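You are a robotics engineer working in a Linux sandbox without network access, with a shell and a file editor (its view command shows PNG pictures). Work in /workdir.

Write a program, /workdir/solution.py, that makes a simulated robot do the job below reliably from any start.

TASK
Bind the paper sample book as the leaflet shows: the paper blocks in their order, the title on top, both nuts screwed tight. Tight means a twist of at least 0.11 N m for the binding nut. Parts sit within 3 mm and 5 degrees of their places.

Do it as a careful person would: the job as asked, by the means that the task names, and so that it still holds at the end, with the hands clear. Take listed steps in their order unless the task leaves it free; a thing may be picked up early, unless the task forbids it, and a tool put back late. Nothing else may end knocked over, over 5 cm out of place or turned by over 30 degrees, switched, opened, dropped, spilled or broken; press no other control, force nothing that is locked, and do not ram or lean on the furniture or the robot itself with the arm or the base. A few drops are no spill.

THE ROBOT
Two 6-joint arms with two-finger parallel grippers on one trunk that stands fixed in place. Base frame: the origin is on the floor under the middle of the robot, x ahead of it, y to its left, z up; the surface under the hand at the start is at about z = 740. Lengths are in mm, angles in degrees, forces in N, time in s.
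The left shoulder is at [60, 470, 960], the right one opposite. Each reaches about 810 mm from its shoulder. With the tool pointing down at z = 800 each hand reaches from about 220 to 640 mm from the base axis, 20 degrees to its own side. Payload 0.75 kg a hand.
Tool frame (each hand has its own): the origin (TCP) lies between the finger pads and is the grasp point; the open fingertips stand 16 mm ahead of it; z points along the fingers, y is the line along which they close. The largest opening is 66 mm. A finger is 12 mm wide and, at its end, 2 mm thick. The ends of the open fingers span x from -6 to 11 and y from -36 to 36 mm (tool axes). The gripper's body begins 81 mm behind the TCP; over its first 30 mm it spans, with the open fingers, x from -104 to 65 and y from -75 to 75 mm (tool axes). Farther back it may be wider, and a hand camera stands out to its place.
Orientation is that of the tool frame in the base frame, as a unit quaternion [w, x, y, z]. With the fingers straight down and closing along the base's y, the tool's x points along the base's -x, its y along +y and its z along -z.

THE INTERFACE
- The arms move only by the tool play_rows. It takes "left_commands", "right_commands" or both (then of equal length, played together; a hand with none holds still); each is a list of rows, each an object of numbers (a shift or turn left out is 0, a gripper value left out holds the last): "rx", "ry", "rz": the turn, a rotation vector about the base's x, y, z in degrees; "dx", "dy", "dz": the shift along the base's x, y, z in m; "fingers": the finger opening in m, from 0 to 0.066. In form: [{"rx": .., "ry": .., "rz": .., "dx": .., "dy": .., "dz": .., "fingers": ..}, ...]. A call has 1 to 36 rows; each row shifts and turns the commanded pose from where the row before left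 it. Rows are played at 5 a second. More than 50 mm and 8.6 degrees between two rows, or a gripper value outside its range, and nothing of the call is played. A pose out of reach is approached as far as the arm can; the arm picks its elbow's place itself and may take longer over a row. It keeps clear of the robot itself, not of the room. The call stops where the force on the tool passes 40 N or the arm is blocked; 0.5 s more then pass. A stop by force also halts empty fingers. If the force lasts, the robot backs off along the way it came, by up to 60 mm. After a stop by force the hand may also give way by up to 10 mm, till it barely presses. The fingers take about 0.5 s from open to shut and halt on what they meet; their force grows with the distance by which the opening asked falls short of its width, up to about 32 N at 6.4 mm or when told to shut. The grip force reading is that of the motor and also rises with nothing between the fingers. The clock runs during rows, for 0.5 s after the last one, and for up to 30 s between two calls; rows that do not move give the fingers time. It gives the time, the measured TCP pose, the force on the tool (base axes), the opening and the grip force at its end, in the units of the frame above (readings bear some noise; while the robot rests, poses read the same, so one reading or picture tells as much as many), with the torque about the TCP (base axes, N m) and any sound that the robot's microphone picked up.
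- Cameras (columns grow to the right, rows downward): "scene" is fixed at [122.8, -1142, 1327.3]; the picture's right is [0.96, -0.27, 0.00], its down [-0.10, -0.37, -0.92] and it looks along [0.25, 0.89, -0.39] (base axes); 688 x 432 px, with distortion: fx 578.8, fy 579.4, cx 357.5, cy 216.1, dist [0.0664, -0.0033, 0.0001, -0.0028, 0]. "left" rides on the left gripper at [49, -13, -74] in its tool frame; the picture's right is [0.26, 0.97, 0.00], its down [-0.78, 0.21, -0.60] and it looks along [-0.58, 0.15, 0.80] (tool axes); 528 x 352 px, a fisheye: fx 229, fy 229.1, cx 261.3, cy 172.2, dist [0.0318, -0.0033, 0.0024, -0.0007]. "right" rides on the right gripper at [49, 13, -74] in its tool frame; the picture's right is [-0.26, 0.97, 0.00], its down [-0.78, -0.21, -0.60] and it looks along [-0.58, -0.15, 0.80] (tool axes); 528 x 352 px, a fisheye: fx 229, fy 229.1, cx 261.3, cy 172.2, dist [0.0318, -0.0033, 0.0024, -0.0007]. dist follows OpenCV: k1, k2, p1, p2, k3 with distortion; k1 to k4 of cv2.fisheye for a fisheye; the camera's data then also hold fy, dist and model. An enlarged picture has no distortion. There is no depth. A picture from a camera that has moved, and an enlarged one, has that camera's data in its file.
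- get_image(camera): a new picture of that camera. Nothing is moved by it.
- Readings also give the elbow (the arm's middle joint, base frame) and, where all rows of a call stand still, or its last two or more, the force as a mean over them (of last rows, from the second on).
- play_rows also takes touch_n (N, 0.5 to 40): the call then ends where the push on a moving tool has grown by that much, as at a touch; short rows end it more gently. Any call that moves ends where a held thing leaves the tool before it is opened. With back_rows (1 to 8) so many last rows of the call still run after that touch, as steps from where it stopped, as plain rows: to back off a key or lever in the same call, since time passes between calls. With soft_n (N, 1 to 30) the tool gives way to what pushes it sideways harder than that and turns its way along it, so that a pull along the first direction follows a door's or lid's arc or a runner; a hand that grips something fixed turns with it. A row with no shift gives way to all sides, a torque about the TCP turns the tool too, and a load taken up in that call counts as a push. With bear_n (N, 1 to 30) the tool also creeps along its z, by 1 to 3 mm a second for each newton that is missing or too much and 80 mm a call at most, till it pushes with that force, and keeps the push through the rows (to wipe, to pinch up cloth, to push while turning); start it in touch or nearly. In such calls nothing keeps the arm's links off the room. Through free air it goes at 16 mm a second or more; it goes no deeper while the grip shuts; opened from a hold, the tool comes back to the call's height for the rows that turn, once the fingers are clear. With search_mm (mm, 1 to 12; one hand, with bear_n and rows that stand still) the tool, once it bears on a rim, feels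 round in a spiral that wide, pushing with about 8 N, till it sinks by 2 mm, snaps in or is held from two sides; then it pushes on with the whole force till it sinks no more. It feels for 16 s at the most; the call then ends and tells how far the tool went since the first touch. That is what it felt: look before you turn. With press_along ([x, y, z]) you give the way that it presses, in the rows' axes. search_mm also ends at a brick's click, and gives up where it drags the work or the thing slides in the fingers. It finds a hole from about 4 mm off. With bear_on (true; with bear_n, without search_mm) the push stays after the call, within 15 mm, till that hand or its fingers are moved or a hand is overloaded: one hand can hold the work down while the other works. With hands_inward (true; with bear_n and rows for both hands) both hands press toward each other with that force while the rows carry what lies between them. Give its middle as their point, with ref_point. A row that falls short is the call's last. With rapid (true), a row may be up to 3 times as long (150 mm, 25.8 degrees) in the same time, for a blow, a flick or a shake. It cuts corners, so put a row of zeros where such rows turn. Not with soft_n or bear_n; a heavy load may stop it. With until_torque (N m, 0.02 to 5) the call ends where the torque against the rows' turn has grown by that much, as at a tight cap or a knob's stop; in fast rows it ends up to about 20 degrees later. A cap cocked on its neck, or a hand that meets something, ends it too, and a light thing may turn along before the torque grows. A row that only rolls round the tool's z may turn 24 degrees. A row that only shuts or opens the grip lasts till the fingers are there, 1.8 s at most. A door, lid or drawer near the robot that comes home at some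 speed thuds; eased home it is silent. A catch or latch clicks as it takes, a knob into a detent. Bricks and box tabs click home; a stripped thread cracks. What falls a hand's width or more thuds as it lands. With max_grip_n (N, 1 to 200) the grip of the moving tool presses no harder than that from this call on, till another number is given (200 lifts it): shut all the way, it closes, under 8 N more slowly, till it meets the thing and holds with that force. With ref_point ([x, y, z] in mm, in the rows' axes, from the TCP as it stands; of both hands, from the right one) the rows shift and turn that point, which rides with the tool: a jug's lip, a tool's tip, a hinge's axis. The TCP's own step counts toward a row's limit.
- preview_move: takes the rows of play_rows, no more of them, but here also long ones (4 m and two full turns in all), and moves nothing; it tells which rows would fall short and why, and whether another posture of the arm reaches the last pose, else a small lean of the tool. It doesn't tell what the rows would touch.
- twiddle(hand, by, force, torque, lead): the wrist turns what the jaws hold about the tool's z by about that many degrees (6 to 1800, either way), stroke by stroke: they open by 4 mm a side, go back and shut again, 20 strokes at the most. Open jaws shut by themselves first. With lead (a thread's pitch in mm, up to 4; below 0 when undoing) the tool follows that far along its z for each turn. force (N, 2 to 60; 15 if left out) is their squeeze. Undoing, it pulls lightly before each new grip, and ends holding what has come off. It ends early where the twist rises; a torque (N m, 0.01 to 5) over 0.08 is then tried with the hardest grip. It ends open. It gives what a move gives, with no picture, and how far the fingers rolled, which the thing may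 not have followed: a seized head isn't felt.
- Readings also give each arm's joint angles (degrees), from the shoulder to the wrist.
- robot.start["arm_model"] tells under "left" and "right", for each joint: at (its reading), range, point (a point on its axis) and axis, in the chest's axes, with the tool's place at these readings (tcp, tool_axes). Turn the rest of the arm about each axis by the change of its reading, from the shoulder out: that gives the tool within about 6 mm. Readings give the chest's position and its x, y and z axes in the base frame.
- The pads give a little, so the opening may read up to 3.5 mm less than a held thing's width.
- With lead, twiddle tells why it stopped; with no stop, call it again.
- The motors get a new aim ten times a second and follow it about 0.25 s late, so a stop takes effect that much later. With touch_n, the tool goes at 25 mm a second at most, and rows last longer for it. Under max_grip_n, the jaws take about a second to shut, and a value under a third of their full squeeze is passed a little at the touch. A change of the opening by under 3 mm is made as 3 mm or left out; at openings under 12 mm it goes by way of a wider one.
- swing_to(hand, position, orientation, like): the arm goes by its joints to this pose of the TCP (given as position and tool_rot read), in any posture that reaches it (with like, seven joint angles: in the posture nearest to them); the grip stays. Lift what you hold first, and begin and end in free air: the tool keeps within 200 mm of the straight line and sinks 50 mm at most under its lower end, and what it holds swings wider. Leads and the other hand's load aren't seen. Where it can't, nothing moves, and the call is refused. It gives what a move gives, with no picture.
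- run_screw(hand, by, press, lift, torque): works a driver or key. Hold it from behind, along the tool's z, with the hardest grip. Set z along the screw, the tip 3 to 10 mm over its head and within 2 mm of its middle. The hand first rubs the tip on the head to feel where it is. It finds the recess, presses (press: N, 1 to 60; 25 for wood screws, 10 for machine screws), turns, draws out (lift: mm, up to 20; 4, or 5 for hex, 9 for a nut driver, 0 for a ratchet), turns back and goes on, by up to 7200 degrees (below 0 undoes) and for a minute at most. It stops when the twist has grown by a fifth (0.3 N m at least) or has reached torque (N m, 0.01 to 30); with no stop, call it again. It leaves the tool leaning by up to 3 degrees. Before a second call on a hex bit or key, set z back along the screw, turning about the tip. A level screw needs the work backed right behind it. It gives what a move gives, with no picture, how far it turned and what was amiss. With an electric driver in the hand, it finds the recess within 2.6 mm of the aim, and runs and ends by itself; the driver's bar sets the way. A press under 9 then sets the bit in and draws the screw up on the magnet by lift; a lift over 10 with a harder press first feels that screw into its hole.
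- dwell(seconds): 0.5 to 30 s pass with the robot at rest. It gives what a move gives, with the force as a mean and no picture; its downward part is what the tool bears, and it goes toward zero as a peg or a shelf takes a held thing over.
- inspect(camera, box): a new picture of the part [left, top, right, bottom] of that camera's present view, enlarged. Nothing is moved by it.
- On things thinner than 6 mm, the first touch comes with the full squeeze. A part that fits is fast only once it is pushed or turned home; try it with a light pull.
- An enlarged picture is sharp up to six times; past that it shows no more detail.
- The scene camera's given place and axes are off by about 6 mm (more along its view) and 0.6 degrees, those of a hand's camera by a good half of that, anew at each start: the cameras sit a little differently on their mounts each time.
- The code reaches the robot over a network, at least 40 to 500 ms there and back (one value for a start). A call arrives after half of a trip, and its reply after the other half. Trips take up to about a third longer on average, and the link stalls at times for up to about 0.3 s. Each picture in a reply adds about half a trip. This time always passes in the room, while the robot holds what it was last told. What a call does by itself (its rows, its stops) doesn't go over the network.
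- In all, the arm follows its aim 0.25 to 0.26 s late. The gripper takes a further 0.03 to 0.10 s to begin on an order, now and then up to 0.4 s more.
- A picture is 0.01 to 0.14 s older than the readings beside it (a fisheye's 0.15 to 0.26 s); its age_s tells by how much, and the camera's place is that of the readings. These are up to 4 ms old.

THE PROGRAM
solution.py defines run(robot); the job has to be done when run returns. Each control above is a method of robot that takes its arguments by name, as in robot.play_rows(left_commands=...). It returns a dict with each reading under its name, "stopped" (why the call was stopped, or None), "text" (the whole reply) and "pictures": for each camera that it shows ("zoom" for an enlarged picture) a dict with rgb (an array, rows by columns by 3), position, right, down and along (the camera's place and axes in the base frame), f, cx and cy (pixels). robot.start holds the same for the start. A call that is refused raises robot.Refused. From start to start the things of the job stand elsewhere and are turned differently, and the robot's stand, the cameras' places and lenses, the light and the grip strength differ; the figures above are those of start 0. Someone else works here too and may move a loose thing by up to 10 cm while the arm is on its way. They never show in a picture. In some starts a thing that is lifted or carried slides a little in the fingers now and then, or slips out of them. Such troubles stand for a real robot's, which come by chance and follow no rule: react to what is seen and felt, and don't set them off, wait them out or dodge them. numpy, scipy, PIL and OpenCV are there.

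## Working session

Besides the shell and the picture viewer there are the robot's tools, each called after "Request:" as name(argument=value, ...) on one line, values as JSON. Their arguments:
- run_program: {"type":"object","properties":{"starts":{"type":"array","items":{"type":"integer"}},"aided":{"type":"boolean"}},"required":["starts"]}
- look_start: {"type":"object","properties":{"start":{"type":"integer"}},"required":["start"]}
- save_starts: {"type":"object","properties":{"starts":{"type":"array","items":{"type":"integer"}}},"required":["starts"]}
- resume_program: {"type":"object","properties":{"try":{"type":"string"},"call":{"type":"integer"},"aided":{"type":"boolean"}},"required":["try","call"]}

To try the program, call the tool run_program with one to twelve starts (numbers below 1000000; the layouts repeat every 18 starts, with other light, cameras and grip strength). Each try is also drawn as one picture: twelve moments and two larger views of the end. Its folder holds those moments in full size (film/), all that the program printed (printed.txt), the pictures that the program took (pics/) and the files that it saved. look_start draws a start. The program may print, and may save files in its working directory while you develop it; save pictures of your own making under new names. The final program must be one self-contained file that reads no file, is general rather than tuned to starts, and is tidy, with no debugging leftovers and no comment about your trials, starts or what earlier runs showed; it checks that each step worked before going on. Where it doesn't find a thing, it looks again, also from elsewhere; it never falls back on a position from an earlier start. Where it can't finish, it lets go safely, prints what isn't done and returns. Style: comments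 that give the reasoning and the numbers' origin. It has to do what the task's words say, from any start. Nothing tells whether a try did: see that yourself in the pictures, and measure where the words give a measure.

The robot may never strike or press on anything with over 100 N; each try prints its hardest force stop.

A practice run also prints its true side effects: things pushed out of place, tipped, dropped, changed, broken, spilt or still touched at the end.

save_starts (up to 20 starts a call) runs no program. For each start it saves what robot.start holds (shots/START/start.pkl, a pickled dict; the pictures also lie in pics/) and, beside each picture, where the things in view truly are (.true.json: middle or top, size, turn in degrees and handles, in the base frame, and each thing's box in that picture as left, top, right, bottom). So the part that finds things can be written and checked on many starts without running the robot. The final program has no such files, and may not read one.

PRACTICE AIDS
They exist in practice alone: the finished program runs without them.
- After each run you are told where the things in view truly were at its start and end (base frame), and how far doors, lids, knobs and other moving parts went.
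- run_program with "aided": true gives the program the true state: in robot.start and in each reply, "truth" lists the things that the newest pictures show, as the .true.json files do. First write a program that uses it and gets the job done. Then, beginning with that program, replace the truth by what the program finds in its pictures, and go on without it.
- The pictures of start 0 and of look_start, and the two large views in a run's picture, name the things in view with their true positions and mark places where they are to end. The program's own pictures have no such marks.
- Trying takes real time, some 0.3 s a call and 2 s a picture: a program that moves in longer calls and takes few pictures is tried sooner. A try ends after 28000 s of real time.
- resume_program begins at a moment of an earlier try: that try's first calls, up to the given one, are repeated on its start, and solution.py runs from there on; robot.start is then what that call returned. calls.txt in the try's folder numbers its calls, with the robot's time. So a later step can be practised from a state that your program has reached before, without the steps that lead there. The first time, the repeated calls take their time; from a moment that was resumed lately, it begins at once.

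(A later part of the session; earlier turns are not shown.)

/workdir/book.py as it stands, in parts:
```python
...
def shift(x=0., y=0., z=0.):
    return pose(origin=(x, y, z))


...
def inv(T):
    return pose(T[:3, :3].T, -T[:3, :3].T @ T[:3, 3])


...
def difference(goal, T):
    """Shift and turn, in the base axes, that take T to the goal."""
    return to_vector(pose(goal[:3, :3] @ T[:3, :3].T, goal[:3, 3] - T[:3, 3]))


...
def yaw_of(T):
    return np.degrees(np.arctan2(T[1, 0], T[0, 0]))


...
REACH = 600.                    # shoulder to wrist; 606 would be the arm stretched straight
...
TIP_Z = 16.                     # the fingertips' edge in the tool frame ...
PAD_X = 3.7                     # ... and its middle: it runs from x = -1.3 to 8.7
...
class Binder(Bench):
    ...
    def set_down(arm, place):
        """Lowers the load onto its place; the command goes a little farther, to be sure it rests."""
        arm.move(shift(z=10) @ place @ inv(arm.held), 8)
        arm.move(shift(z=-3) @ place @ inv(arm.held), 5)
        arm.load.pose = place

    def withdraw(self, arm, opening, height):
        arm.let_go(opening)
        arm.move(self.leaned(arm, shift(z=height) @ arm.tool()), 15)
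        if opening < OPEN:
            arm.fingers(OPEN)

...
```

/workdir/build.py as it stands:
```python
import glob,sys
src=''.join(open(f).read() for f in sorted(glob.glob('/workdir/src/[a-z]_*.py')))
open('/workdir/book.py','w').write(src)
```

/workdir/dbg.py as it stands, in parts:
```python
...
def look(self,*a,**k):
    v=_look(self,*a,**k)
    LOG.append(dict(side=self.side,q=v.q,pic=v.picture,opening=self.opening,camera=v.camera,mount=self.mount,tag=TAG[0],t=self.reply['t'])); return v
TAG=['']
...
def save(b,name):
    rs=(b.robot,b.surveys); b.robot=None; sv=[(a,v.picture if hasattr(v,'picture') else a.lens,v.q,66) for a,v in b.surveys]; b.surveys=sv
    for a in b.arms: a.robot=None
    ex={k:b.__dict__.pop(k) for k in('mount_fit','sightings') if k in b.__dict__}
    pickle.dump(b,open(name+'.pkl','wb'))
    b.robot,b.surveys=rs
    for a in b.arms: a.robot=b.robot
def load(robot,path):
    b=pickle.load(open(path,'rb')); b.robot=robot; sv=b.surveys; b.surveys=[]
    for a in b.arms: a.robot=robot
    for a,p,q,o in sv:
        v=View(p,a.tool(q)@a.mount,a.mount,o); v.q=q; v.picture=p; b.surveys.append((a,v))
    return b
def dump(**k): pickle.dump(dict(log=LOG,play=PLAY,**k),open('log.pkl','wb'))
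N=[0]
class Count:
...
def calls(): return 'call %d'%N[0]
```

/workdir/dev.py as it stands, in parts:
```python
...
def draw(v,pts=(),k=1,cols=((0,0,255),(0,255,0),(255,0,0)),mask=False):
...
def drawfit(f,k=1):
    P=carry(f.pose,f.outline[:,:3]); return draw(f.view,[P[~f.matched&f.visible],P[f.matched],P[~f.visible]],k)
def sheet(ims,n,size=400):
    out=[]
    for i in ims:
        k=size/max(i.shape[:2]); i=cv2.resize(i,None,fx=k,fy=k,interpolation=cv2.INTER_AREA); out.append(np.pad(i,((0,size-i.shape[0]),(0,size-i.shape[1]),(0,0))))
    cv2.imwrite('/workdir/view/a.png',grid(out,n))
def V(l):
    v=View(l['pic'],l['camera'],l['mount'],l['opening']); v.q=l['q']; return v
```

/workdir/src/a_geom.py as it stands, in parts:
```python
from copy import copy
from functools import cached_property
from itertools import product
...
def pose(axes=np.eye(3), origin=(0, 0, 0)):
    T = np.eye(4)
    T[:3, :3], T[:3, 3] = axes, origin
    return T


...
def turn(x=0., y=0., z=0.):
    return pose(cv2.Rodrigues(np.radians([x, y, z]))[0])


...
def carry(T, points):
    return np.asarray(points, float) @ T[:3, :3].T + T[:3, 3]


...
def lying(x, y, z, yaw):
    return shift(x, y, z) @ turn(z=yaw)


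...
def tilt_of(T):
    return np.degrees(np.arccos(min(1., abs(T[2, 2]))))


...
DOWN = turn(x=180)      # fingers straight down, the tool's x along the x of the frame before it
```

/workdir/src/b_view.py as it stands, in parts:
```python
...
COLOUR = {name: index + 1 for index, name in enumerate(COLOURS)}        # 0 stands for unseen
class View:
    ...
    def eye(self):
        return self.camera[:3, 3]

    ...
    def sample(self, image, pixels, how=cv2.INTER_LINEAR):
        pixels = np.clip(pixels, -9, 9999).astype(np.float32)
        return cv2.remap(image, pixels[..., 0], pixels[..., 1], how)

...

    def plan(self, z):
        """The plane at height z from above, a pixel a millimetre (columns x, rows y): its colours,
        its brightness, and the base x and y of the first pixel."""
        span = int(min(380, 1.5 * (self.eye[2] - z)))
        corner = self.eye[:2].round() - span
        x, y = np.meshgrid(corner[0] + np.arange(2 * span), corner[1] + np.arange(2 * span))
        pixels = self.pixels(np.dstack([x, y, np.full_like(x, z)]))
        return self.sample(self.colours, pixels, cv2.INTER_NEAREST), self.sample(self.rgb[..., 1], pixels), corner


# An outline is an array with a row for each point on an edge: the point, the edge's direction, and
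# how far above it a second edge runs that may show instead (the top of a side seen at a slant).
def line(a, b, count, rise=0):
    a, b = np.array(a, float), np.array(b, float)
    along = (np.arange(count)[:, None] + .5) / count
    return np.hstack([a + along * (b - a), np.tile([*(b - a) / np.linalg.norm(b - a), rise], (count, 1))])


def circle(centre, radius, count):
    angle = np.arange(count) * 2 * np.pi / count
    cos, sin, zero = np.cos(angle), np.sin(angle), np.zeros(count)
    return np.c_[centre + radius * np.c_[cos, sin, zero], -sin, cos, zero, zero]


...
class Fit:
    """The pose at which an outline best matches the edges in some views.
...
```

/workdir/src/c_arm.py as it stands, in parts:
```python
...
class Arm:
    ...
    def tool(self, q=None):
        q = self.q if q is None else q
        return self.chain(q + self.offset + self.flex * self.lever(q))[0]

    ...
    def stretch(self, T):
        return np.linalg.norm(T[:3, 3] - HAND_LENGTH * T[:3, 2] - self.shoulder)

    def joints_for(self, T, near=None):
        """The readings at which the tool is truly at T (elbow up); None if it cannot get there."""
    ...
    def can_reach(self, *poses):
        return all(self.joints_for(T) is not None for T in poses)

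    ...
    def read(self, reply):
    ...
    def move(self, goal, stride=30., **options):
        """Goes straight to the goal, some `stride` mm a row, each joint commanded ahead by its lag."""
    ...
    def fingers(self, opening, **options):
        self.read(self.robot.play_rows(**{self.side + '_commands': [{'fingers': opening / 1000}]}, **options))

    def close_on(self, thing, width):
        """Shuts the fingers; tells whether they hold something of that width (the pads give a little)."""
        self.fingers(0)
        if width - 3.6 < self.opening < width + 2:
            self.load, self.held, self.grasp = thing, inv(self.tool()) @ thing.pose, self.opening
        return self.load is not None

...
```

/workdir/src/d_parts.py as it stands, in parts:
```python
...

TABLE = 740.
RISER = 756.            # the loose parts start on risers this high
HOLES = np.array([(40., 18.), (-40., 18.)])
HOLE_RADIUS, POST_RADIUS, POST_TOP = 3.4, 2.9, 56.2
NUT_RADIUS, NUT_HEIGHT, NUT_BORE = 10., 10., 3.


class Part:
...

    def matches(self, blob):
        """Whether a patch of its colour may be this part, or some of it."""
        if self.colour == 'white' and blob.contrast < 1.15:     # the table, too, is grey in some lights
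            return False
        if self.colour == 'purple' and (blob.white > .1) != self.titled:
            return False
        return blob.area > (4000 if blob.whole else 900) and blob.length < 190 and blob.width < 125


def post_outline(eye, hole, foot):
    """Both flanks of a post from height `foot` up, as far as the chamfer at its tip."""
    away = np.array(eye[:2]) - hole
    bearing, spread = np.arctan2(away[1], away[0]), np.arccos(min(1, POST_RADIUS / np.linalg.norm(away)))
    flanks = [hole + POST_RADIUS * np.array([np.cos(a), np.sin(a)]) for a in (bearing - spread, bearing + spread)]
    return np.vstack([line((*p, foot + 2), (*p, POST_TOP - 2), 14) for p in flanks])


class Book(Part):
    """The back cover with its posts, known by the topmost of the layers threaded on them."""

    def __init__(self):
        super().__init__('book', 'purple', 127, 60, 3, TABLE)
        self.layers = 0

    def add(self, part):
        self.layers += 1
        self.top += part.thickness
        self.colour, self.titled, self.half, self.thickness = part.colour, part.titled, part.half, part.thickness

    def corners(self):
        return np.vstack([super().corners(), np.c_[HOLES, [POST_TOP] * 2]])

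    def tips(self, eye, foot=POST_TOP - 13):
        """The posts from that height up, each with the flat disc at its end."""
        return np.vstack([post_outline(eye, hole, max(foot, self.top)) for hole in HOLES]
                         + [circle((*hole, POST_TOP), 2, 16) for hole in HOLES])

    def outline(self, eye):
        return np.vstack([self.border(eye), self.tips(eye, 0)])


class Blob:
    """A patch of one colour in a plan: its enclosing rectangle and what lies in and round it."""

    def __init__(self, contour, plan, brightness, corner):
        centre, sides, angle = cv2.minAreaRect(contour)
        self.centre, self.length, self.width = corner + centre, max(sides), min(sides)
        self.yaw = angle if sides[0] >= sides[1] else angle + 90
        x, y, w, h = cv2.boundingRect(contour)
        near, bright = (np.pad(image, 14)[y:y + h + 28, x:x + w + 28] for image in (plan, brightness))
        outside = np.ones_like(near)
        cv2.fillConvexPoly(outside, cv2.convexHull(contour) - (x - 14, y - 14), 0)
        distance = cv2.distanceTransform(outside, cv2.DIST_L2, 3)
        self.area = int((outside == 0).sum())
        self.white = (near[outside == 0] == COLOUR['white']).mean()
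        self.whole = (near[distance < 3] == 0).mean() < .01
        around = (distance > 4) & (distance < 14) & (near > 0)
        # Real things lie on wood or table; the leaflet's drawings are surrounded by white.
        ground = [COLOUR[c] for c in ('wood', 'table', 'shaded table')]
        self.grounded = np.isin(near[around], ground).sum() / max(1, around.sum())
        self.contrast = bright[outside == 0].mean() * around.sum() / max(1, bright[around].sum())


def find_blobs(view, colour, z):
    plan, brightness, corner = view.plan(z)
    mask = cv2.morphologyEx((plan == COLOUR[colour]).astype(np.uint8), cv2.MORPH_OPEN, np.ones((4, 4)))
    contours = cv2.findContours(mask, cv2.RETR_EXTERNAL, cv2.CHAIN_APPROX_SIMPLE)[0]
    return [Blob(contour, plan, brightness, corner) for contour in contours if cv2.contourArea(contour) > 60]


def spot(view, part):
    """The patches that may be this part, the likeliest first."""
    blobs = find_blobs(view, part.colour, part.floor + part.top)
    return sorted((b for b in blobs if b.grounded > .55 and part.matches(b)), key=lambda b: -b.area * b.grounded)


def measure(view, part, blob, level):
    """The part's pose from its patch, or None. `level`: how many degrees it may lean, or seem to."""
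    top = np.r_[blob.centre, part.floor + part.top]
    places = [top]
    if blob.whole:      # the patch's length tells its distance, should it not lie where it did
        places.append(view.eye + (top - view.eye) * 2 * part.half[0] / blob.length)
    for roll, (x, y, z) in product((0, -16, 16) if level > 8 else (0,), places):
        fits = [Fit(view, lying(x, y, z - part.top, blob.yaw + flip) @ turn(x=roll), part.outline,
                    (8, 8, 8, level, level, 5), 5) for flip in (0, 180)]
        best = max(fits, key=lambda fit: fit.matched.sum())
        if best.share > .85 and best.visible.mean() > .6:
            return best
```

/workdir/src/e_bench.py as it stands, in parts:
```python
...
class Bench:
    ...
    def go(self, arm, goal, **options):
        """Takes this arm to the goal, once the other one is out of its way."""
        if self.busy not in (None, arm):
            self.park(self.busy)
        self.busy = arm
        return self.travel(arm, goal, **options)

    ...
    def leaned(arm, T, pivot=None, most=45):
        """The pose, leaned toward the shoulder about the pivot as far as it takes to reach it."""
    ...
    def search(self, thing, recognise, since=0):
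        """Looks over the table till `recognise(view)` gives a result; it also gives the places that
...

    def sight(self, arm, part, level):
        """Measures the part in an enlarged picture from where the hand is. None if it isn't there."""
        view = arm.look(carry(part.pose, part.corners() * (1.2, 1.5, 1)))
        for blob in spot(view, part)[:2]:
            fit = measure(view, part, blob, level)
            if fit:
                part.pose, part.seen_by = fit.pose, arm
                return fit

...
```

View /workdir/view/a.png

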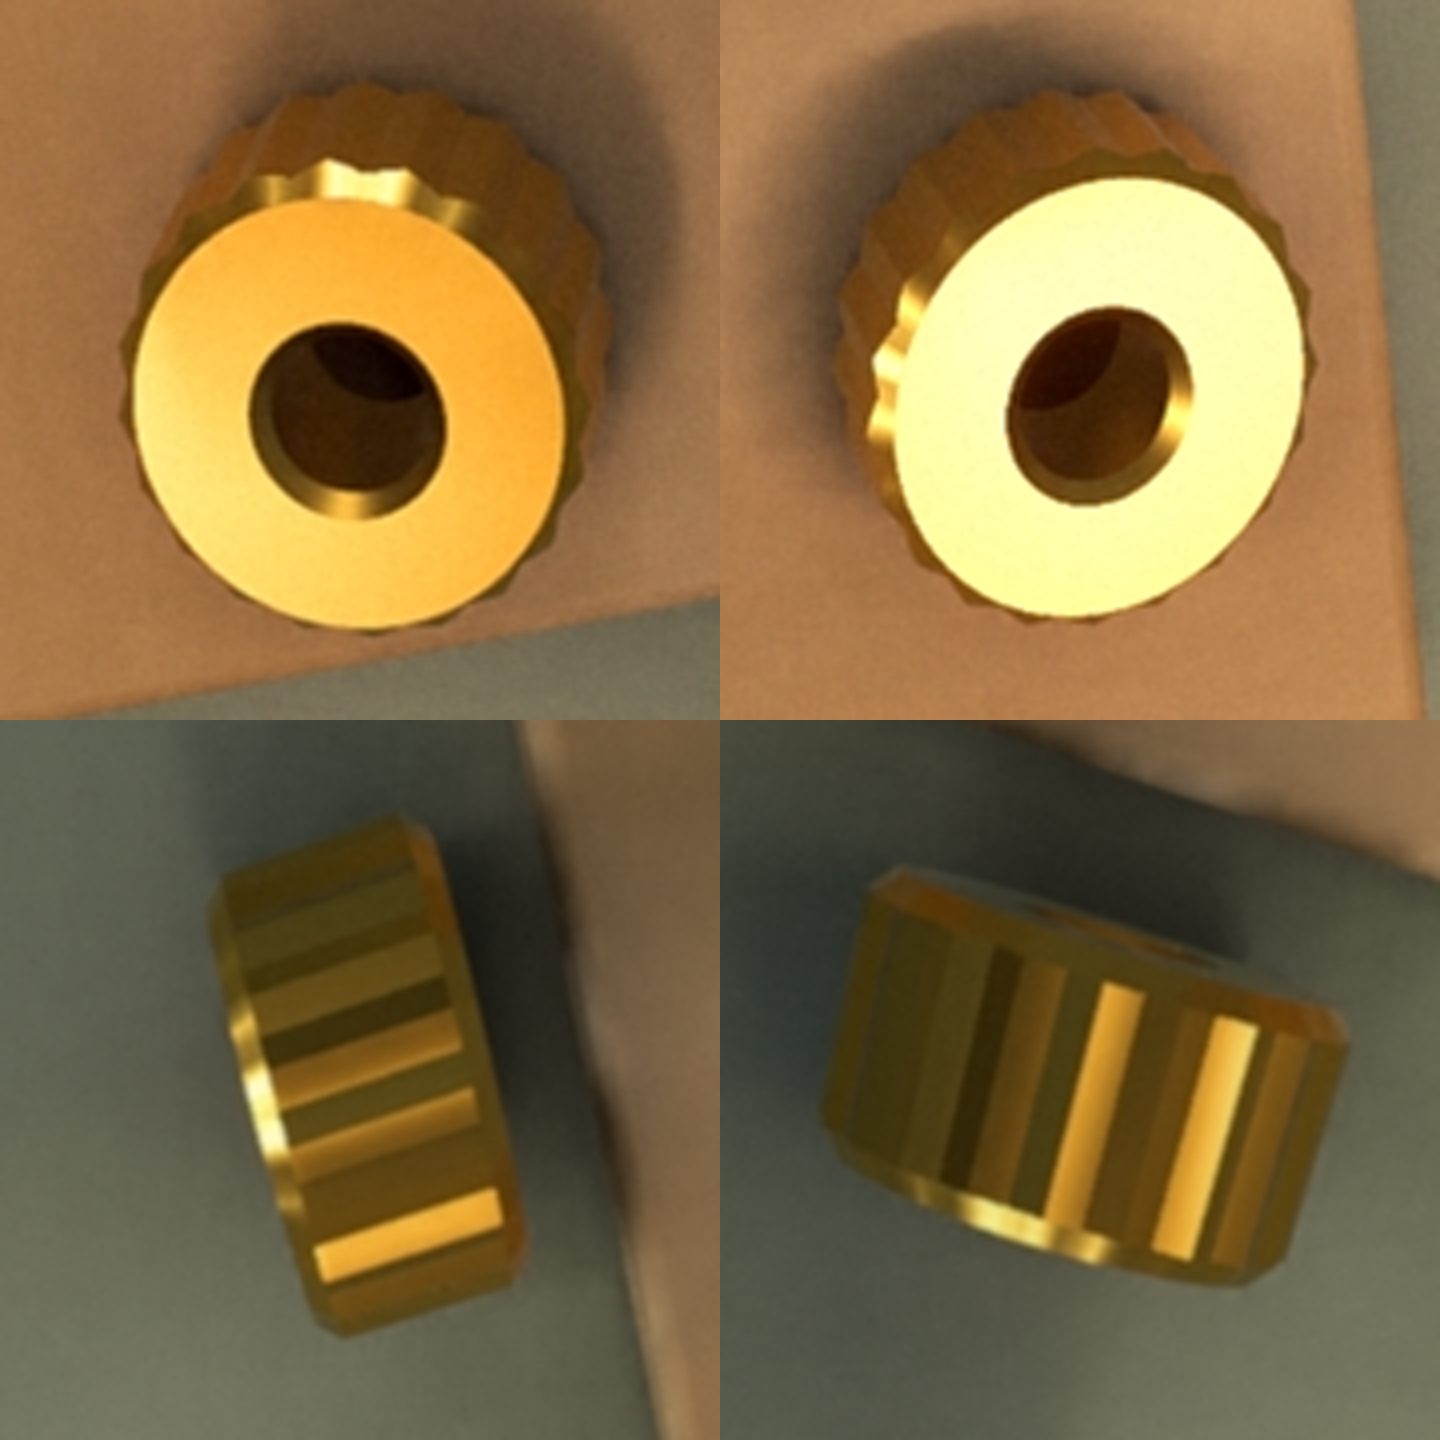

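```bash
cd /workdir; cat > /tmp/n5.py <<'E'
import sys; sys.path.insert(0,'/workdir')
from dev import *
L=[l for l in pickle.load(open('runs/024_start1/log.pkl','rb'))['log'] if l['pic'].get('model')=='fisheye']
ims=[L[k]['pic']['rgb'][:,:,::-1] for k in (0,4)]+[cv2.imread(f) for f in sorted(__import__('glob').glob('runs/024_start1/film/*'))[-1:]]
cv2.imwrite('view/a.png',np.vstack([np.hstack([cv2.resize(i,(792,528)) for i in ims[:2]]),cv2.resize(ims[2],(1584,int(1584*ims[2].shape[0]/ims[2].shape[1])))]))
E
OMP_NUM_THREADS=1 timeout 200 python /tmp/n5.py
```

```text
(no output)
```

View /workdir/view/a.png

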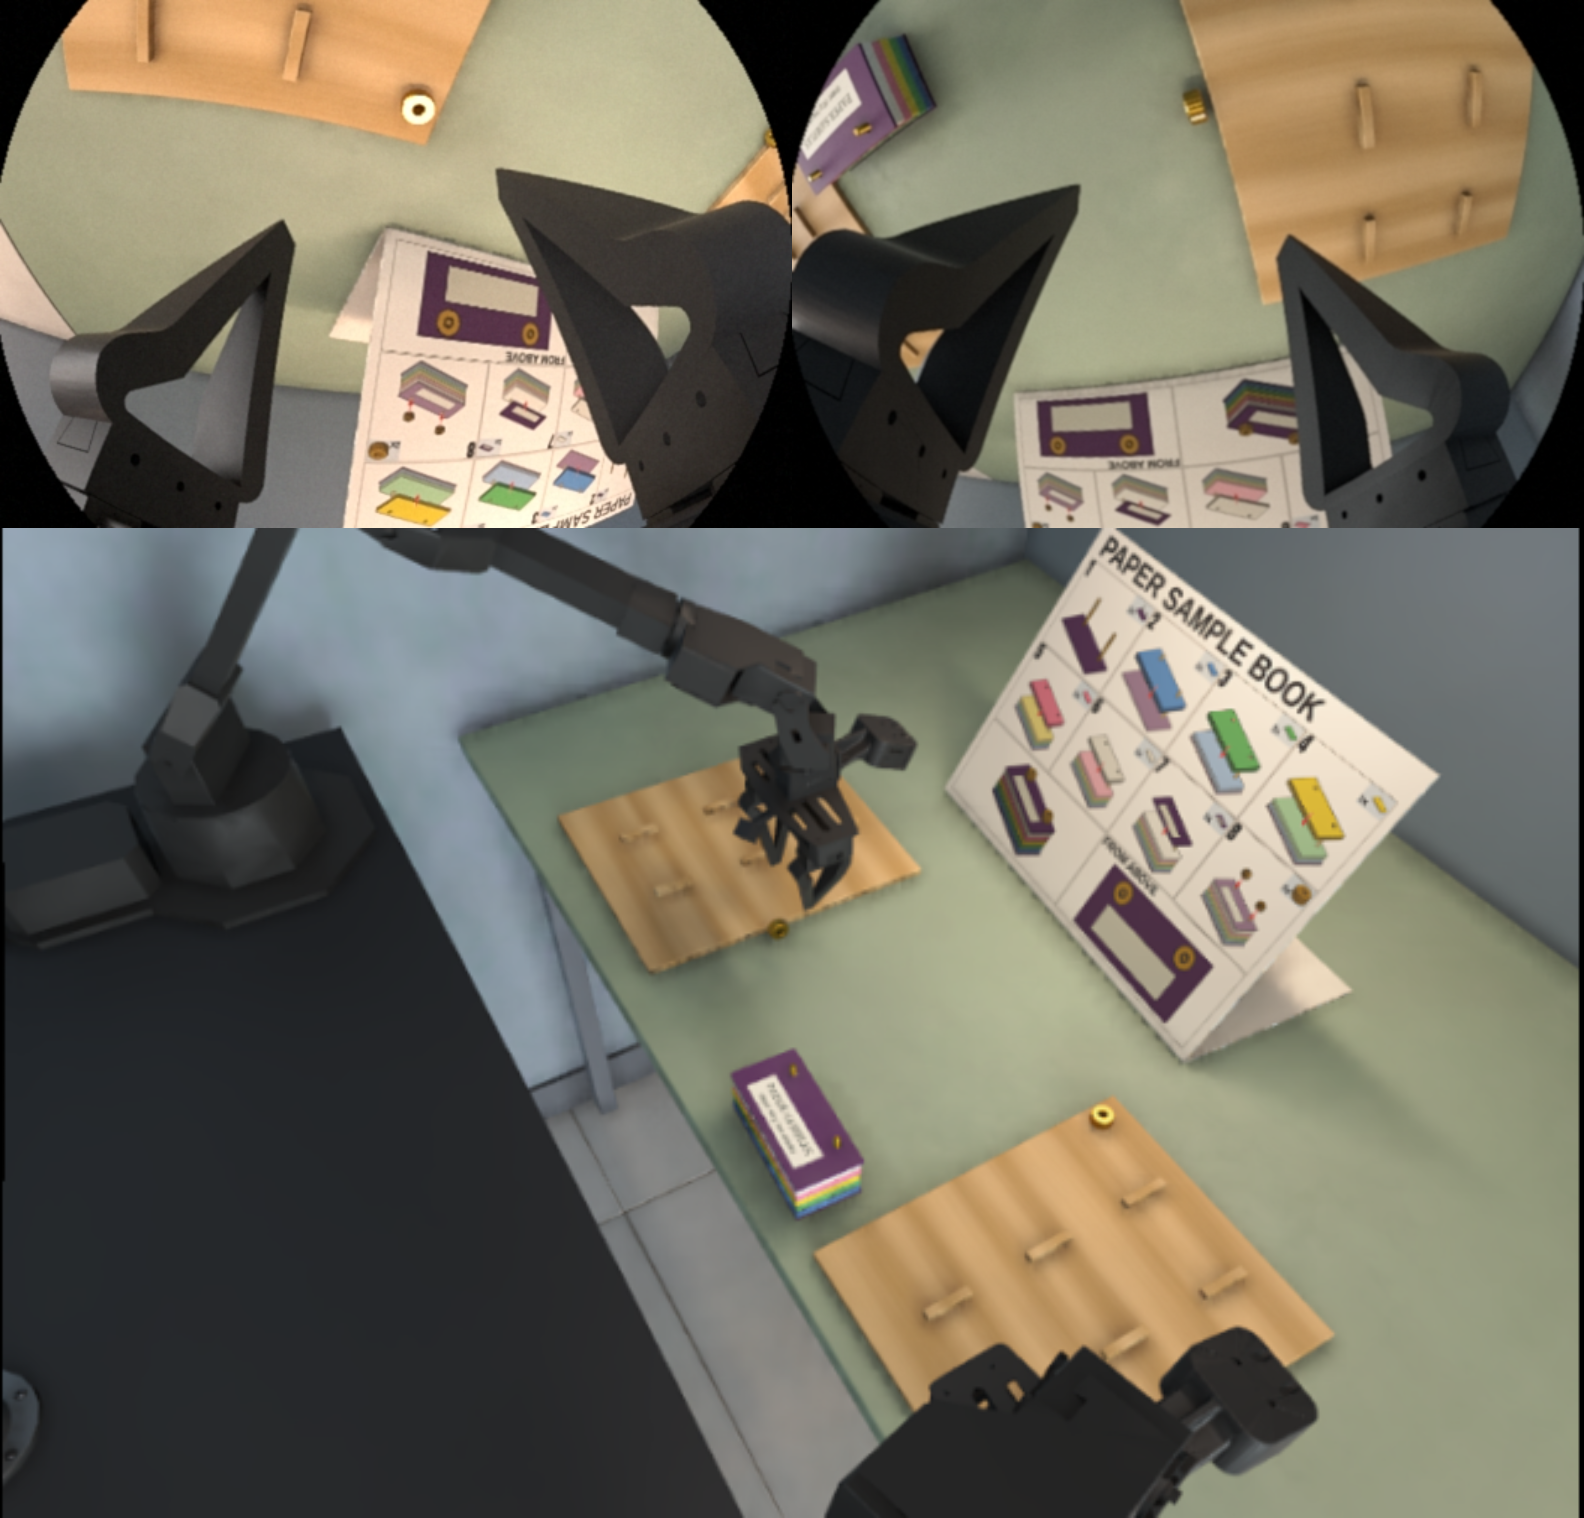

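```bash
cd /workdir; python - <<'E'
import re
p='src/d_parts.py'; s=open(p).read()
s=s.replace("NUT_RADIUS, NUT_HEIGHT, NUT_BORE = 10., 10., 3.\n","")
s=s.replace("""TABLE = 740.
RISER = 756.            # the loose parts start on risers this high
""","""TABLE, BOARD = 740., 748.
RISER = 756.            # the flat parts start on ribs of the boards, this high
""")
old=s[s.index("    def matches(self, blob):"):s.index("def post_outline")]
new='''    def matches(self, blob):
        """Whether a patch of its colour may be this part, or some of it."""
        if self.colour == 'white' and blob.contrast < 1.15:     # the table, too, is grey in some lights
            return False
        if self.colour == 'purple' and (blob.white > .1) != self.titled:
            return False
        return blob.area > (4000 if blob.whole else 900) and blob.length < 190 and blob.width < 125

    def mask(self, view):
        return view.colours == COLOUR[self.colour]

    def spot(self, view):
        """The patches that may be this part, the likeliest first."""
        pixels, corner = view.plan(self.floor + self.top)
        mask, colours, brightness = (view.sample(image, pixels, cv2.INTER_NEAREST) for image in
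                                     (self.mask(view).astype(np.uint8), view.colours, view.rgb[..., 1]))
        mask = cv2.morphologyEx(mask, cv2.MORPH_OPEN, np.ones((4, 4)))
        blobs = [Blob(contour, colours, brightness, corner)
                 for contour in cv2.findContours(mask, cv2.RETR_EXTERNAL, cv2.CHAIN_APPROX_SIMPLE)[0]
                 if cv2.contourArea(contour) > 60]
        return sorted((b for b in blobs if b.grounded > .55 and self.matches(b)), key=lambda b: -b.area * b.grounded)

    def measure(self, view, blob, level):
        """The Fit of the part to its patch, or None. `level`: how many degrees it may lean, or seem to."""
        top = np.r_[blob.centre, self.floor + self.top]
        places = [top]
        if blob.whole:      # the patch's length tells its distance, should it not lie where it did
            places.append(view.eye + (top - view.eye) * 2 * self.half[0] / blob.length)
        for roll, (x, y, z) in product((0, -16, 16) if level > 8 else (0,), places):
            fits = [Fit(view, lying(x, y, z - self.top, blob.yaw + flip) @ turn(x=roll), self.outline,
                        (8, 8, 8, level, level, 5), 5) for flip in (0, 180)]
            best = max(fits, key=lambda fit: fit.matched.sum())
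            if best.share > .85 and best.visible.mean() > .6:
                return best


'''
s=s.replace(old,new)
s=s[:s.index("def find_blobs")].rstrip()+"\n"
nut='''class Nut(Part):
    """A knurled nut, alike at both ends. Its frame: origin in its middle, z along the bore."""

    # Radius and height of its rims, from the mouth of the bore round to the other face.
    RIMS = np.array([(4.1, 5), (9.05, 5), (9.8, 4.2), (9.8, -4.2), (9.05, -5), (4.1, -5)])

    def __init__(self):
        super().__init__('nut', 'yellow', 20, 20, 5, BOARD)

    def corners(self):
        return np.vstack([circle((0, 0, z), 10.5, 8)[:, :3] for z in (-5, 5)])

    def outline(self, eye):
        """The face toward the eye, and the silhouette: where a band that shows meets one that doesn't."""
        rims = self.RIMS * (1, np.sign(eye[2]))
        rings = [circle((0, 0, z), radius, 36) for radius, z in rims]
        shows = [((eye - ring[:, :3]) * np.c_[ring[:, :2] / a[0] * (a[1] - b[1]), np.full(36, b[0] - a[0])]).sum(1) > 0
                 for ring, a, b in zip(rings, rims, rims[1:])]
        edges = [rings[k][shows[k - 1] != shows[k]] for k in range(1, 5)]
        if abs(eye[2]) > .25 * np.linalg.norm(eye):
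            edges[:1] = rings[:2]
        if np.linalg.norm(eye[:2]) > .3 * np.linalg.norm(eye):
            flanks = flank_points(eye, (0, 0), 9.8)
            edges += [line((*p, -4), (*p, 4), 5) for p in flanks]
        return np.vstack(edges)

    def mask(self, view):
        """Brass, and the glare where it mirrors a lamp."""
        glare = (view.rgb[..., :2].min(2) > 240) & (view.clear > 0)
        return ndimage.binary_fill_holes(super().mask(view) | glare)

    def matches(self, blob):
        return 120 < blob.area < 750 and blob.length < 36

    def measure(self, view, blob, level=None):
        """It may lie flat, lean on a board's edge or stand on its rim: the best of all these counts."""
        mask, best, best_score = self.mask(view), None, 0
        for tilt, yaw in [(0, 0), *product((40,), range(0, 360, 45)), *product((85,), range(0, 180, 45))]:
            guess = lying(*blob.centre, self.floor + self.top, yaw) @ turn(y=tilt)
            fit = Fit(view, guess, self.outline, (5, 5, 5, 15, 15, .1), 3)
            body = np.zeros(mask.shape, np.uint8)
            rim = view.pixels(carry(fit.pose, fit.outline[:, :3]))
            cv2.fillConvexPoly(body, cv2.convexHull(rim.round().astype(np.int32)), 1)
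            near = cv2.dilate(body, np.ones((1 + int(np.ptp(rim[:, 0]) / 3),) * 2)) & view.clear
            overlap = (mask & body).sum() / max(1, ((mask | body) & near).sum())
            fit.overlap=overlap
            if fit.share > .75 and overlap > .7 and fit.share + overlap > best_score:
                best, best_score = fit, fit.share + overlap
        if best and best.pose[2, 2] < 0:
            best.pose = best.pose @ DOWN
        return best


class Blob:'''
s=s.replace("class Blob:",nut)
old=s[s.index("def post_outline"):s.index("class Book")]
new='''def flank_points(eye, centre, radius):
    """Where the lines of sight graze an upright cylinder."""
    away = np.array(eye[:2]) - centre
    bearing, spread = np.arctan2(away[1], away[0]), np.arccos(min(1, radius / np.linalg.norm(away)))
    return [centre + radius * np.array([np.cos(a), np.sin(a)]) for a in (bearing - spread, bearing + spread)]


def post_outline(eye, hole, foot):
    """A post from height `foot` up: its flanks as far as the chamfer, and the flat disc at its tip."""
    flanks = [line((*p, foot + 2), (*p, POST_TOP - 2), 14) for p in flank_points(eye, hole, POST_RADIUS)]
    return np.vstack(flanks + [circle((*hole, POST_TOP), 2, 16)])


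'''
s=s.replace(old,new)
s=s.replace('''        """The posts from that height up, each with the flat disc at its end."""
        return np.vstack([post_outline(eye, hole, max(foot, self.top)) for hole in HOLES]
                         + [circle((*hole, POST_TOP), 2, 16) for hole in HOLES])
''','''        return np.vstack([post_outline(eye, hole, max(foot, self.top)) for hole in HOLES])
''')
open(p,'w').write(s)
p='src/b_view.py'; s=open(p).read()
old=s[s.index("    def plan(self, z):"):s.index("# An outline is")]
new='''    def plan(self, z):
        """Where the plane at height z shows, for a grid of millimetres (columns x, rows y), and the
        base x and y of the grid's first point."""
        span = int(min(380, 1.5 * (self.eye[2] - z)))
        corner = self.eye[:2].round() - span
        x, y = np.meshgrid(corner[0] + np.arange(2 * span), corner[1] + np.arange(2 * span))
        return self.pixels(np.dstack([x, y, np.full_like(x, z)])), corner


'''
s=s.replace(old,new); open(p,'w').write(s)
p='src/e_bench.py'; s=open(p).read()
s=s.replace("spot(view, part)","part.spot(view)").replace("measure(view, part, blob, level)","part.measure(view, blob, level)")
open(p,'w').write(s)
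p='src/a_geom.py'; s=open(p).read(); s=s.replace("from copy import copy\n",""); open(p,'w').write(s)
E
python build.py
cat > d19.py <<'E'
from dev import *
L=[l for l in pickle.load(open(sys.argv[1]+'/log.pkl','rb'))['log'] if l['pic'].get('model')!='fisheye' and l['tag'].startswith('nut')]
n=Nut(); ims=[]
for l in L:
    v=V(l); t=time.time(); bs=n.spot(v)
    for b in bs[:1]:
        f=n.measure(v,b)
        if f is None: print('none',b.centre,b.area); ims.append(draw(v)); continue
        print(b.area,'%.2f'%b.grounded,f.pose[:3,3],f.pose[:3,2],'tilt %.1f share %.2f ov %.2f  %.1fs'%(tilt_of(f.pose),f.share,f.overlap,time.time()-t))
        u=v.pixels(f.pose[:3,3]).astype(int)*3; r=240; im=np.pad(drawfit(f,3),((r,r),(r,r),(0,0))); ims.append(im[u[1]:u[1]+2*r,u[0]:u[0]+2*r])
    if not bs: print('no blob'); ims.append(draw(v))
sheet(ims,4,400)
E
OMP_NUM_THREADS=1 timeout 200 python d19.py runs/024_start1
```

```text
352 1.00 [ 599.1  -112.36  752.53] [-0.   -0.01  1.  ] tilt 0.3 share 0.98 ov 0.92  0.3s
384 1.00 [ 598.6  -112.56  752.91] [-0. -0.  1.] tilt 0.3 share 0.98 ov 0.95  0.3s
355 1.00 [ 598.95 -113.15  752.5 ] [-0.01  0.    1.  ] tilt 0.4 share 1.00 ov 0.92  0.3s
371 1.00 [ 598.77 -112.66  753.14] [ 0. -0.  1.] tilt 0.3 share 0.97 ov 0.94  0.3s
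209 1.00 [472.16 227.11 754.  ] [-0.01 -1.    0.02] tilt 88.8 share 1.00 ov 0.91  0.3s
196 1.00 [472.37 226.56 751.88] [-0. -1.  0.] tilt 89.9 share 1.00 ov 0.93  0.3s
194 1.00 [472.28 226.22 751.51] [-0.01 -1.    0.  ] tilt 90.0 share 0.98 ov 0.89  0.3s
208 1.00 [471.97 226.64 753.96] [0.01 1.   0.03] tilt 88.3 share 1.00 ov 0.90  0.3s
```

View /workdir/view/a.png

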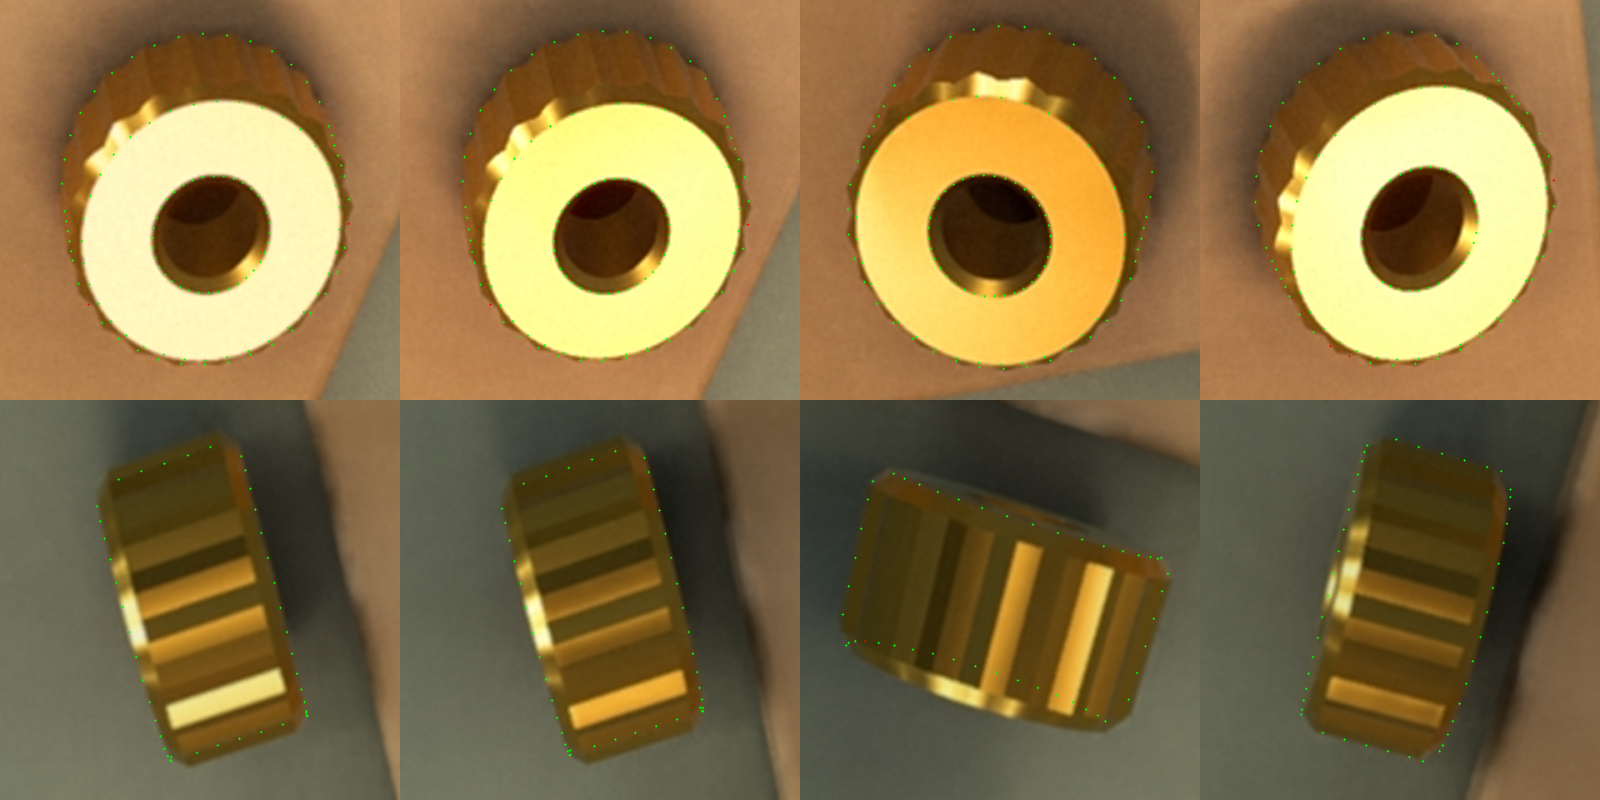

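```bash
cd /workdir; python - <<'E'
import pickle
s=pickle.load(open('shots/1/start.pkl','rb')); print(s['arm_model']['left']['range'])
E
cat > src/g_nuts.py <<'E'


# ---------------------------------------------------------------- the nuts

# A nut held for screwing, in the tool frame: by the axis that the hand rolls about (the pads begin
# just behind it), its underside a little ahead of the fingertips.
NUT_HELD = shift(1, 0, TIP_Z - 3.7) @ DOWN
MOST_LEAN = 30      # beyond this the gripper's body comes down to the height of the boards


class Fastener(Binder):
    """Screws the nuts on."""

    def find_nut(self, nut, since=0):
        known = len(self.surveys)

        def recognise(view):
            places = [blob.centre for blob in nut.spot(view)]
            if len(self.surveys) > known and view is self.surveys[-1][1]:       # the hand is there now
                for place in places:
                    nut.pose = lying(*place, BOARD + nut.top, 0)
                    if self.sight(self.busy, nut):
                        return nut.pose, []
            return None, places
        nut.pose = self.search(nut, recognise, since)

    def nut_grips(self, arm, nut):
        """The poses at which this arm can take the nut across its rim, those most nearly along its bore first."""
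        tilt, grips = tilt_of(nut.pose), []
        facing = np.degrees(np.arctan2(nut.pose[1, 2], nut.pose[0, 2]))
        yaws = range(0, 360, 30) if tilt < 10 else (facing, facing + 180)       # the fingers close level
        for yaw, lean in product(yaws, range(-MOST_LEAN, MOST_LEAN + 1, 5)):
            grip = lying(*nut.pose[:3, 3], yaw) @ turn(y=-lean) @ inv(NUT_HELD)
            if lean or tilt >= 10:
                grip = shift(z=4 * np.sin(np.radians(abs(lean))) * (tilt < 10)) @ grip @ shift(x=NUT_HELD[0, 3] - PAD_X)
            if arm.stretch(grip) < REACH - 8 and arm.can_reach(grip, grip @ shift(z=-40)):
                askew = tilt_of(inv(nut.pose) @ grip)
                grips.append((round(askew / 5) * 100 + abs(arm.joints_for(grip)[5]) / 2, grip))
        return [grip for cost, grip in sorted(grips, key=lambda grip: grip[0])]

    def pick_nut(self, arm, nut):
        grip = self.nut_grips(arm, nut)[0]
        self.go(arm, grip @ shift(z=-40))
        arm.fingers(38)
        before = nut.pose
        if not self.sight(arm, nut):
            return False
        print('  nut', nut.pose[:3, 3], nut.pose[:3, 2], 'moved', nut.pose[:3, 3] - before[:3, 3])
        grip = min(self.nut_grips(arm, nut), key=lambda other: abs(difference(other, grip)[3:]).sum())
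        for height in (24, 12, 0):
            arm.move(grip @ shift(z=-height), 8)
        print('  nut miss', difference(grip, arm.tool()), 'lean %.0f' % tilt_of(grip))
        return arm.close_on(nut, 20)

    def lay_flat(self, arm, place):
        """Puts the nut down there, as nearly flat as the hand can; the rest of the way it tips by itself."""
        held, nut, plans = arm.held, arm.load, []
        for yaw, lean in product(range(0, 360, 30), range(-MOST_LEAN, MOST_LEAN + 1, 5)):
            T = lying(*place, yaw) @ turn(y=-lean) @ DOWN @ shift(*-held[:3, 3])
            tilt = np.radians(tilt_of(T @ held))
            T = shift(z=5 * np.cos(tilt) + 9.5 * np.sin(tilt)) @ T
            if arm.stretch(T) < REACH - 15 and arm.can_reach(T, self.leaned(arm, shift(z=40) @ T)):
                plans.append((np.degrees(tilt) + abs(lean) / 10 + abs(arm.joints_for(T) - arm.q)[5] / 50, T))
        T = min(plans, key=lambda plan: plan[0])[1]
        print('  lay tilt %.0f lean %.0f' % (tilt_of(T @ held), tilt_of(T)))
        self.go(arm, self.leaned(arm, shift(z=40) @ T))
        self.set_down(arm, T @ held)
        self.withdraw(arm, 38, 30)
E
python - <<'E'
p='/workdir/src/e_bench.py'; s=open(p).read()
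s=s.replace("def sight(self, arm, part, level):","def sight(self, arm, part, level=None):")
s=s.replace("view = arm.look(carry(part.pose, part.corners() * (1.2, 1.5, 1)))","view = arm.look(carry(part.pose, part.corners() * (*1 + 15 / part.half, 1)))")
open(p,'w').write(s)
E
python build.py
cat > solution.py <<'E'
import sys,traceback; sys.path.insert(0,'/workdir')
from dbg import *
def run(robot):
  try:
    robot=Count(robot); N[0]=400
    b=load(robot,'/workdir/runs/023_start1/front.pkl'); b.__class__=Fastener
    for a in b.arms: a.read(robot.start)
    TAG[0]='nut'
    nut=Nut(); nut.pose=lying(594,-119,753,0); a=b.arms[1]
    b.find_nut(nut)
    print(b.pick_nut(a,nut),a.opening)
    b.lay_flat(a,(435,-232,BOARD))
    b.find_nut(nut)
    print(b.pick_nut(a,nut),a.opening)
    book=b.book; hole=HOLES[0]
    a.move(shift(z=20)@a.tool(),8)
    post=carry(book.pose,(*hole,POST_TOP))
    for off in (-16,):
        b.go(a,lying(*post,yaw_of(book.pose)+180)@shift(off,0,11)@inv(NUT_HELD),height=815)
        TAG[0]='over'; a.look(); a.look(np.vstack([carry(a.tool()@a.held,nut.corners()),post+25*np.array(list(product((-1,1),(-1,1),(-.5,))))]),at_load=True)
    b.nut=nut; save(b,'over')
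    print(calls())
  except Exception: traceback.print_exc(file=sys.stdout)
  finally: dump()
E
```

```text
[[-175.0, 175.0], [-104.0, 70.0], [0.0, 0.0], [2.0, 178.0], [-175.0, 175.0], [-105.0, 126.0], [-175.0, 175.0]]
```

Request:
resume_program(try="023_start1", call=400)

```text
start 1: the program ran to its end; ended at 664 s after 39 calls; force stops 0; side effects: book nut1 is still touched; book nut1 does not stay where it was left; picture: runs/025_start1/film.png
truly, at the start (base frame, mm): back cover middle [487.0, 40.0, 768.0], turned -125.0 degrees; blue paper block middle [482.0, -239.0, 760.0], turned -90.0 degrees; green paper block middle [401.0, 361.0, 760.0], turned -92.0 degrees; yellow paper block middle [591.0, 355.0, 760.0], turned -95.0 degrees; pink paper block middle [387.0, -240.0, 760.0], turned -90.0 degrees; white paper block middle [496.0, 358.0, 760.0], turned -92.0 degrees; front cover middle [577.0, -238.0, 757.0], turned -92.0 degrees; binding nut middle [463.0, 214.0, 750.0], turned 179.0 degrees; binding nut middle [594.0, -119.0, 753.0], turned 71.0 degrees; cover board middle [472.0, -229.0, 748.0], turned -89.0 degrees; paper board middle [485.0, 348.0, 748.0], turned -92.0 degrees
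truly, at the end (base frame, mm): back cover middle [358.0, -10.0, 768.0], turned -93.0 degrees; blue paper block middle [358.0, -10.0, 747.0], turned -93.0 degrees; green paper block middle [358.0, -9.0, 755.0], turned -93.0 degrees; yellow paper block middle [358.0, -9.0, 763.0], turned -93.0 degrees; pink paper block middle [359.0, -9.0, 771.0], turned -93.0 degrees; white paper block middle [358.0, -9.0, 779.0], turned -93.0 degrees; front cover middle [359.0, -10.0, 784.0], turned -93.0 degrees; binding nut middle [463.0, 214.0, 750.0], turned 179.0 degrees; binding nut middle [373.0, -64.0, 805.0], turned -52.0 degrees; cover board middle [471.0, -228.0, 748.0], turned -90.0 degrees; paper board middle [485.0, 348.0, 748.0], turned -92.0 degrees
  nut [ 598.53 -112.73  752.89] [-0.  0.  1.] moved [-1.44 -0.34  0.91]
  nut miss [-1.27 -0.92  0.43 -0.18  0.05  0.03] lean 20
True 18.9
  lay tilt 0 lean 20
  nut [ 437.03 -230.7   752.14] [ 0. -0.  1.] moved [-1.29 -0.57  0.96]
  nut miss [-0.78 -0.88 -0.49 -0.15  0.12 -0.25] lean 10
True 18.9
call 439
```

```bash
cd /workdir; OMP_NUM_THREADS=1 timeout 200 python d19.py runs/025_start1; cat > /tmp/n6.py <<'E'
import sys; sys.path.insert(0,'/workdir')
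from dev import *
L=[l for l in pickle.load(open(sys.argv[1]+'/log.pkl','rb'))['log'] if l['tag']=='over']
sheet([draw(V(l),mask=True) for l in L],2,780)
E
OMP_NUM_THREADS=1 timeout 200 python /tmp/n6.py runs/025_start1
```

```text
346 1.00 [ 599.97 -112.39  751.99] [-0.02  0.01  1.  ] tilt 1.0 share 0.98 ov 0.93  0.3s
461 1.00 [ 598.53 -112.73  752.89] [-0.  0.  1.] tilt 0.1 share 1.00 ov 0.98  0.3s
314 1.00 [ 438.32 -230.12  751.18] [-0.13 -0.04  0.99] tilt 7.9 share 1.00 ov 0.97  0.3s
337 1.00 [ 437.03 -230.7   752.14] [ 0. -0.  1.] tilt 0.1 share 1.00 ov 0.84  0.3s
```

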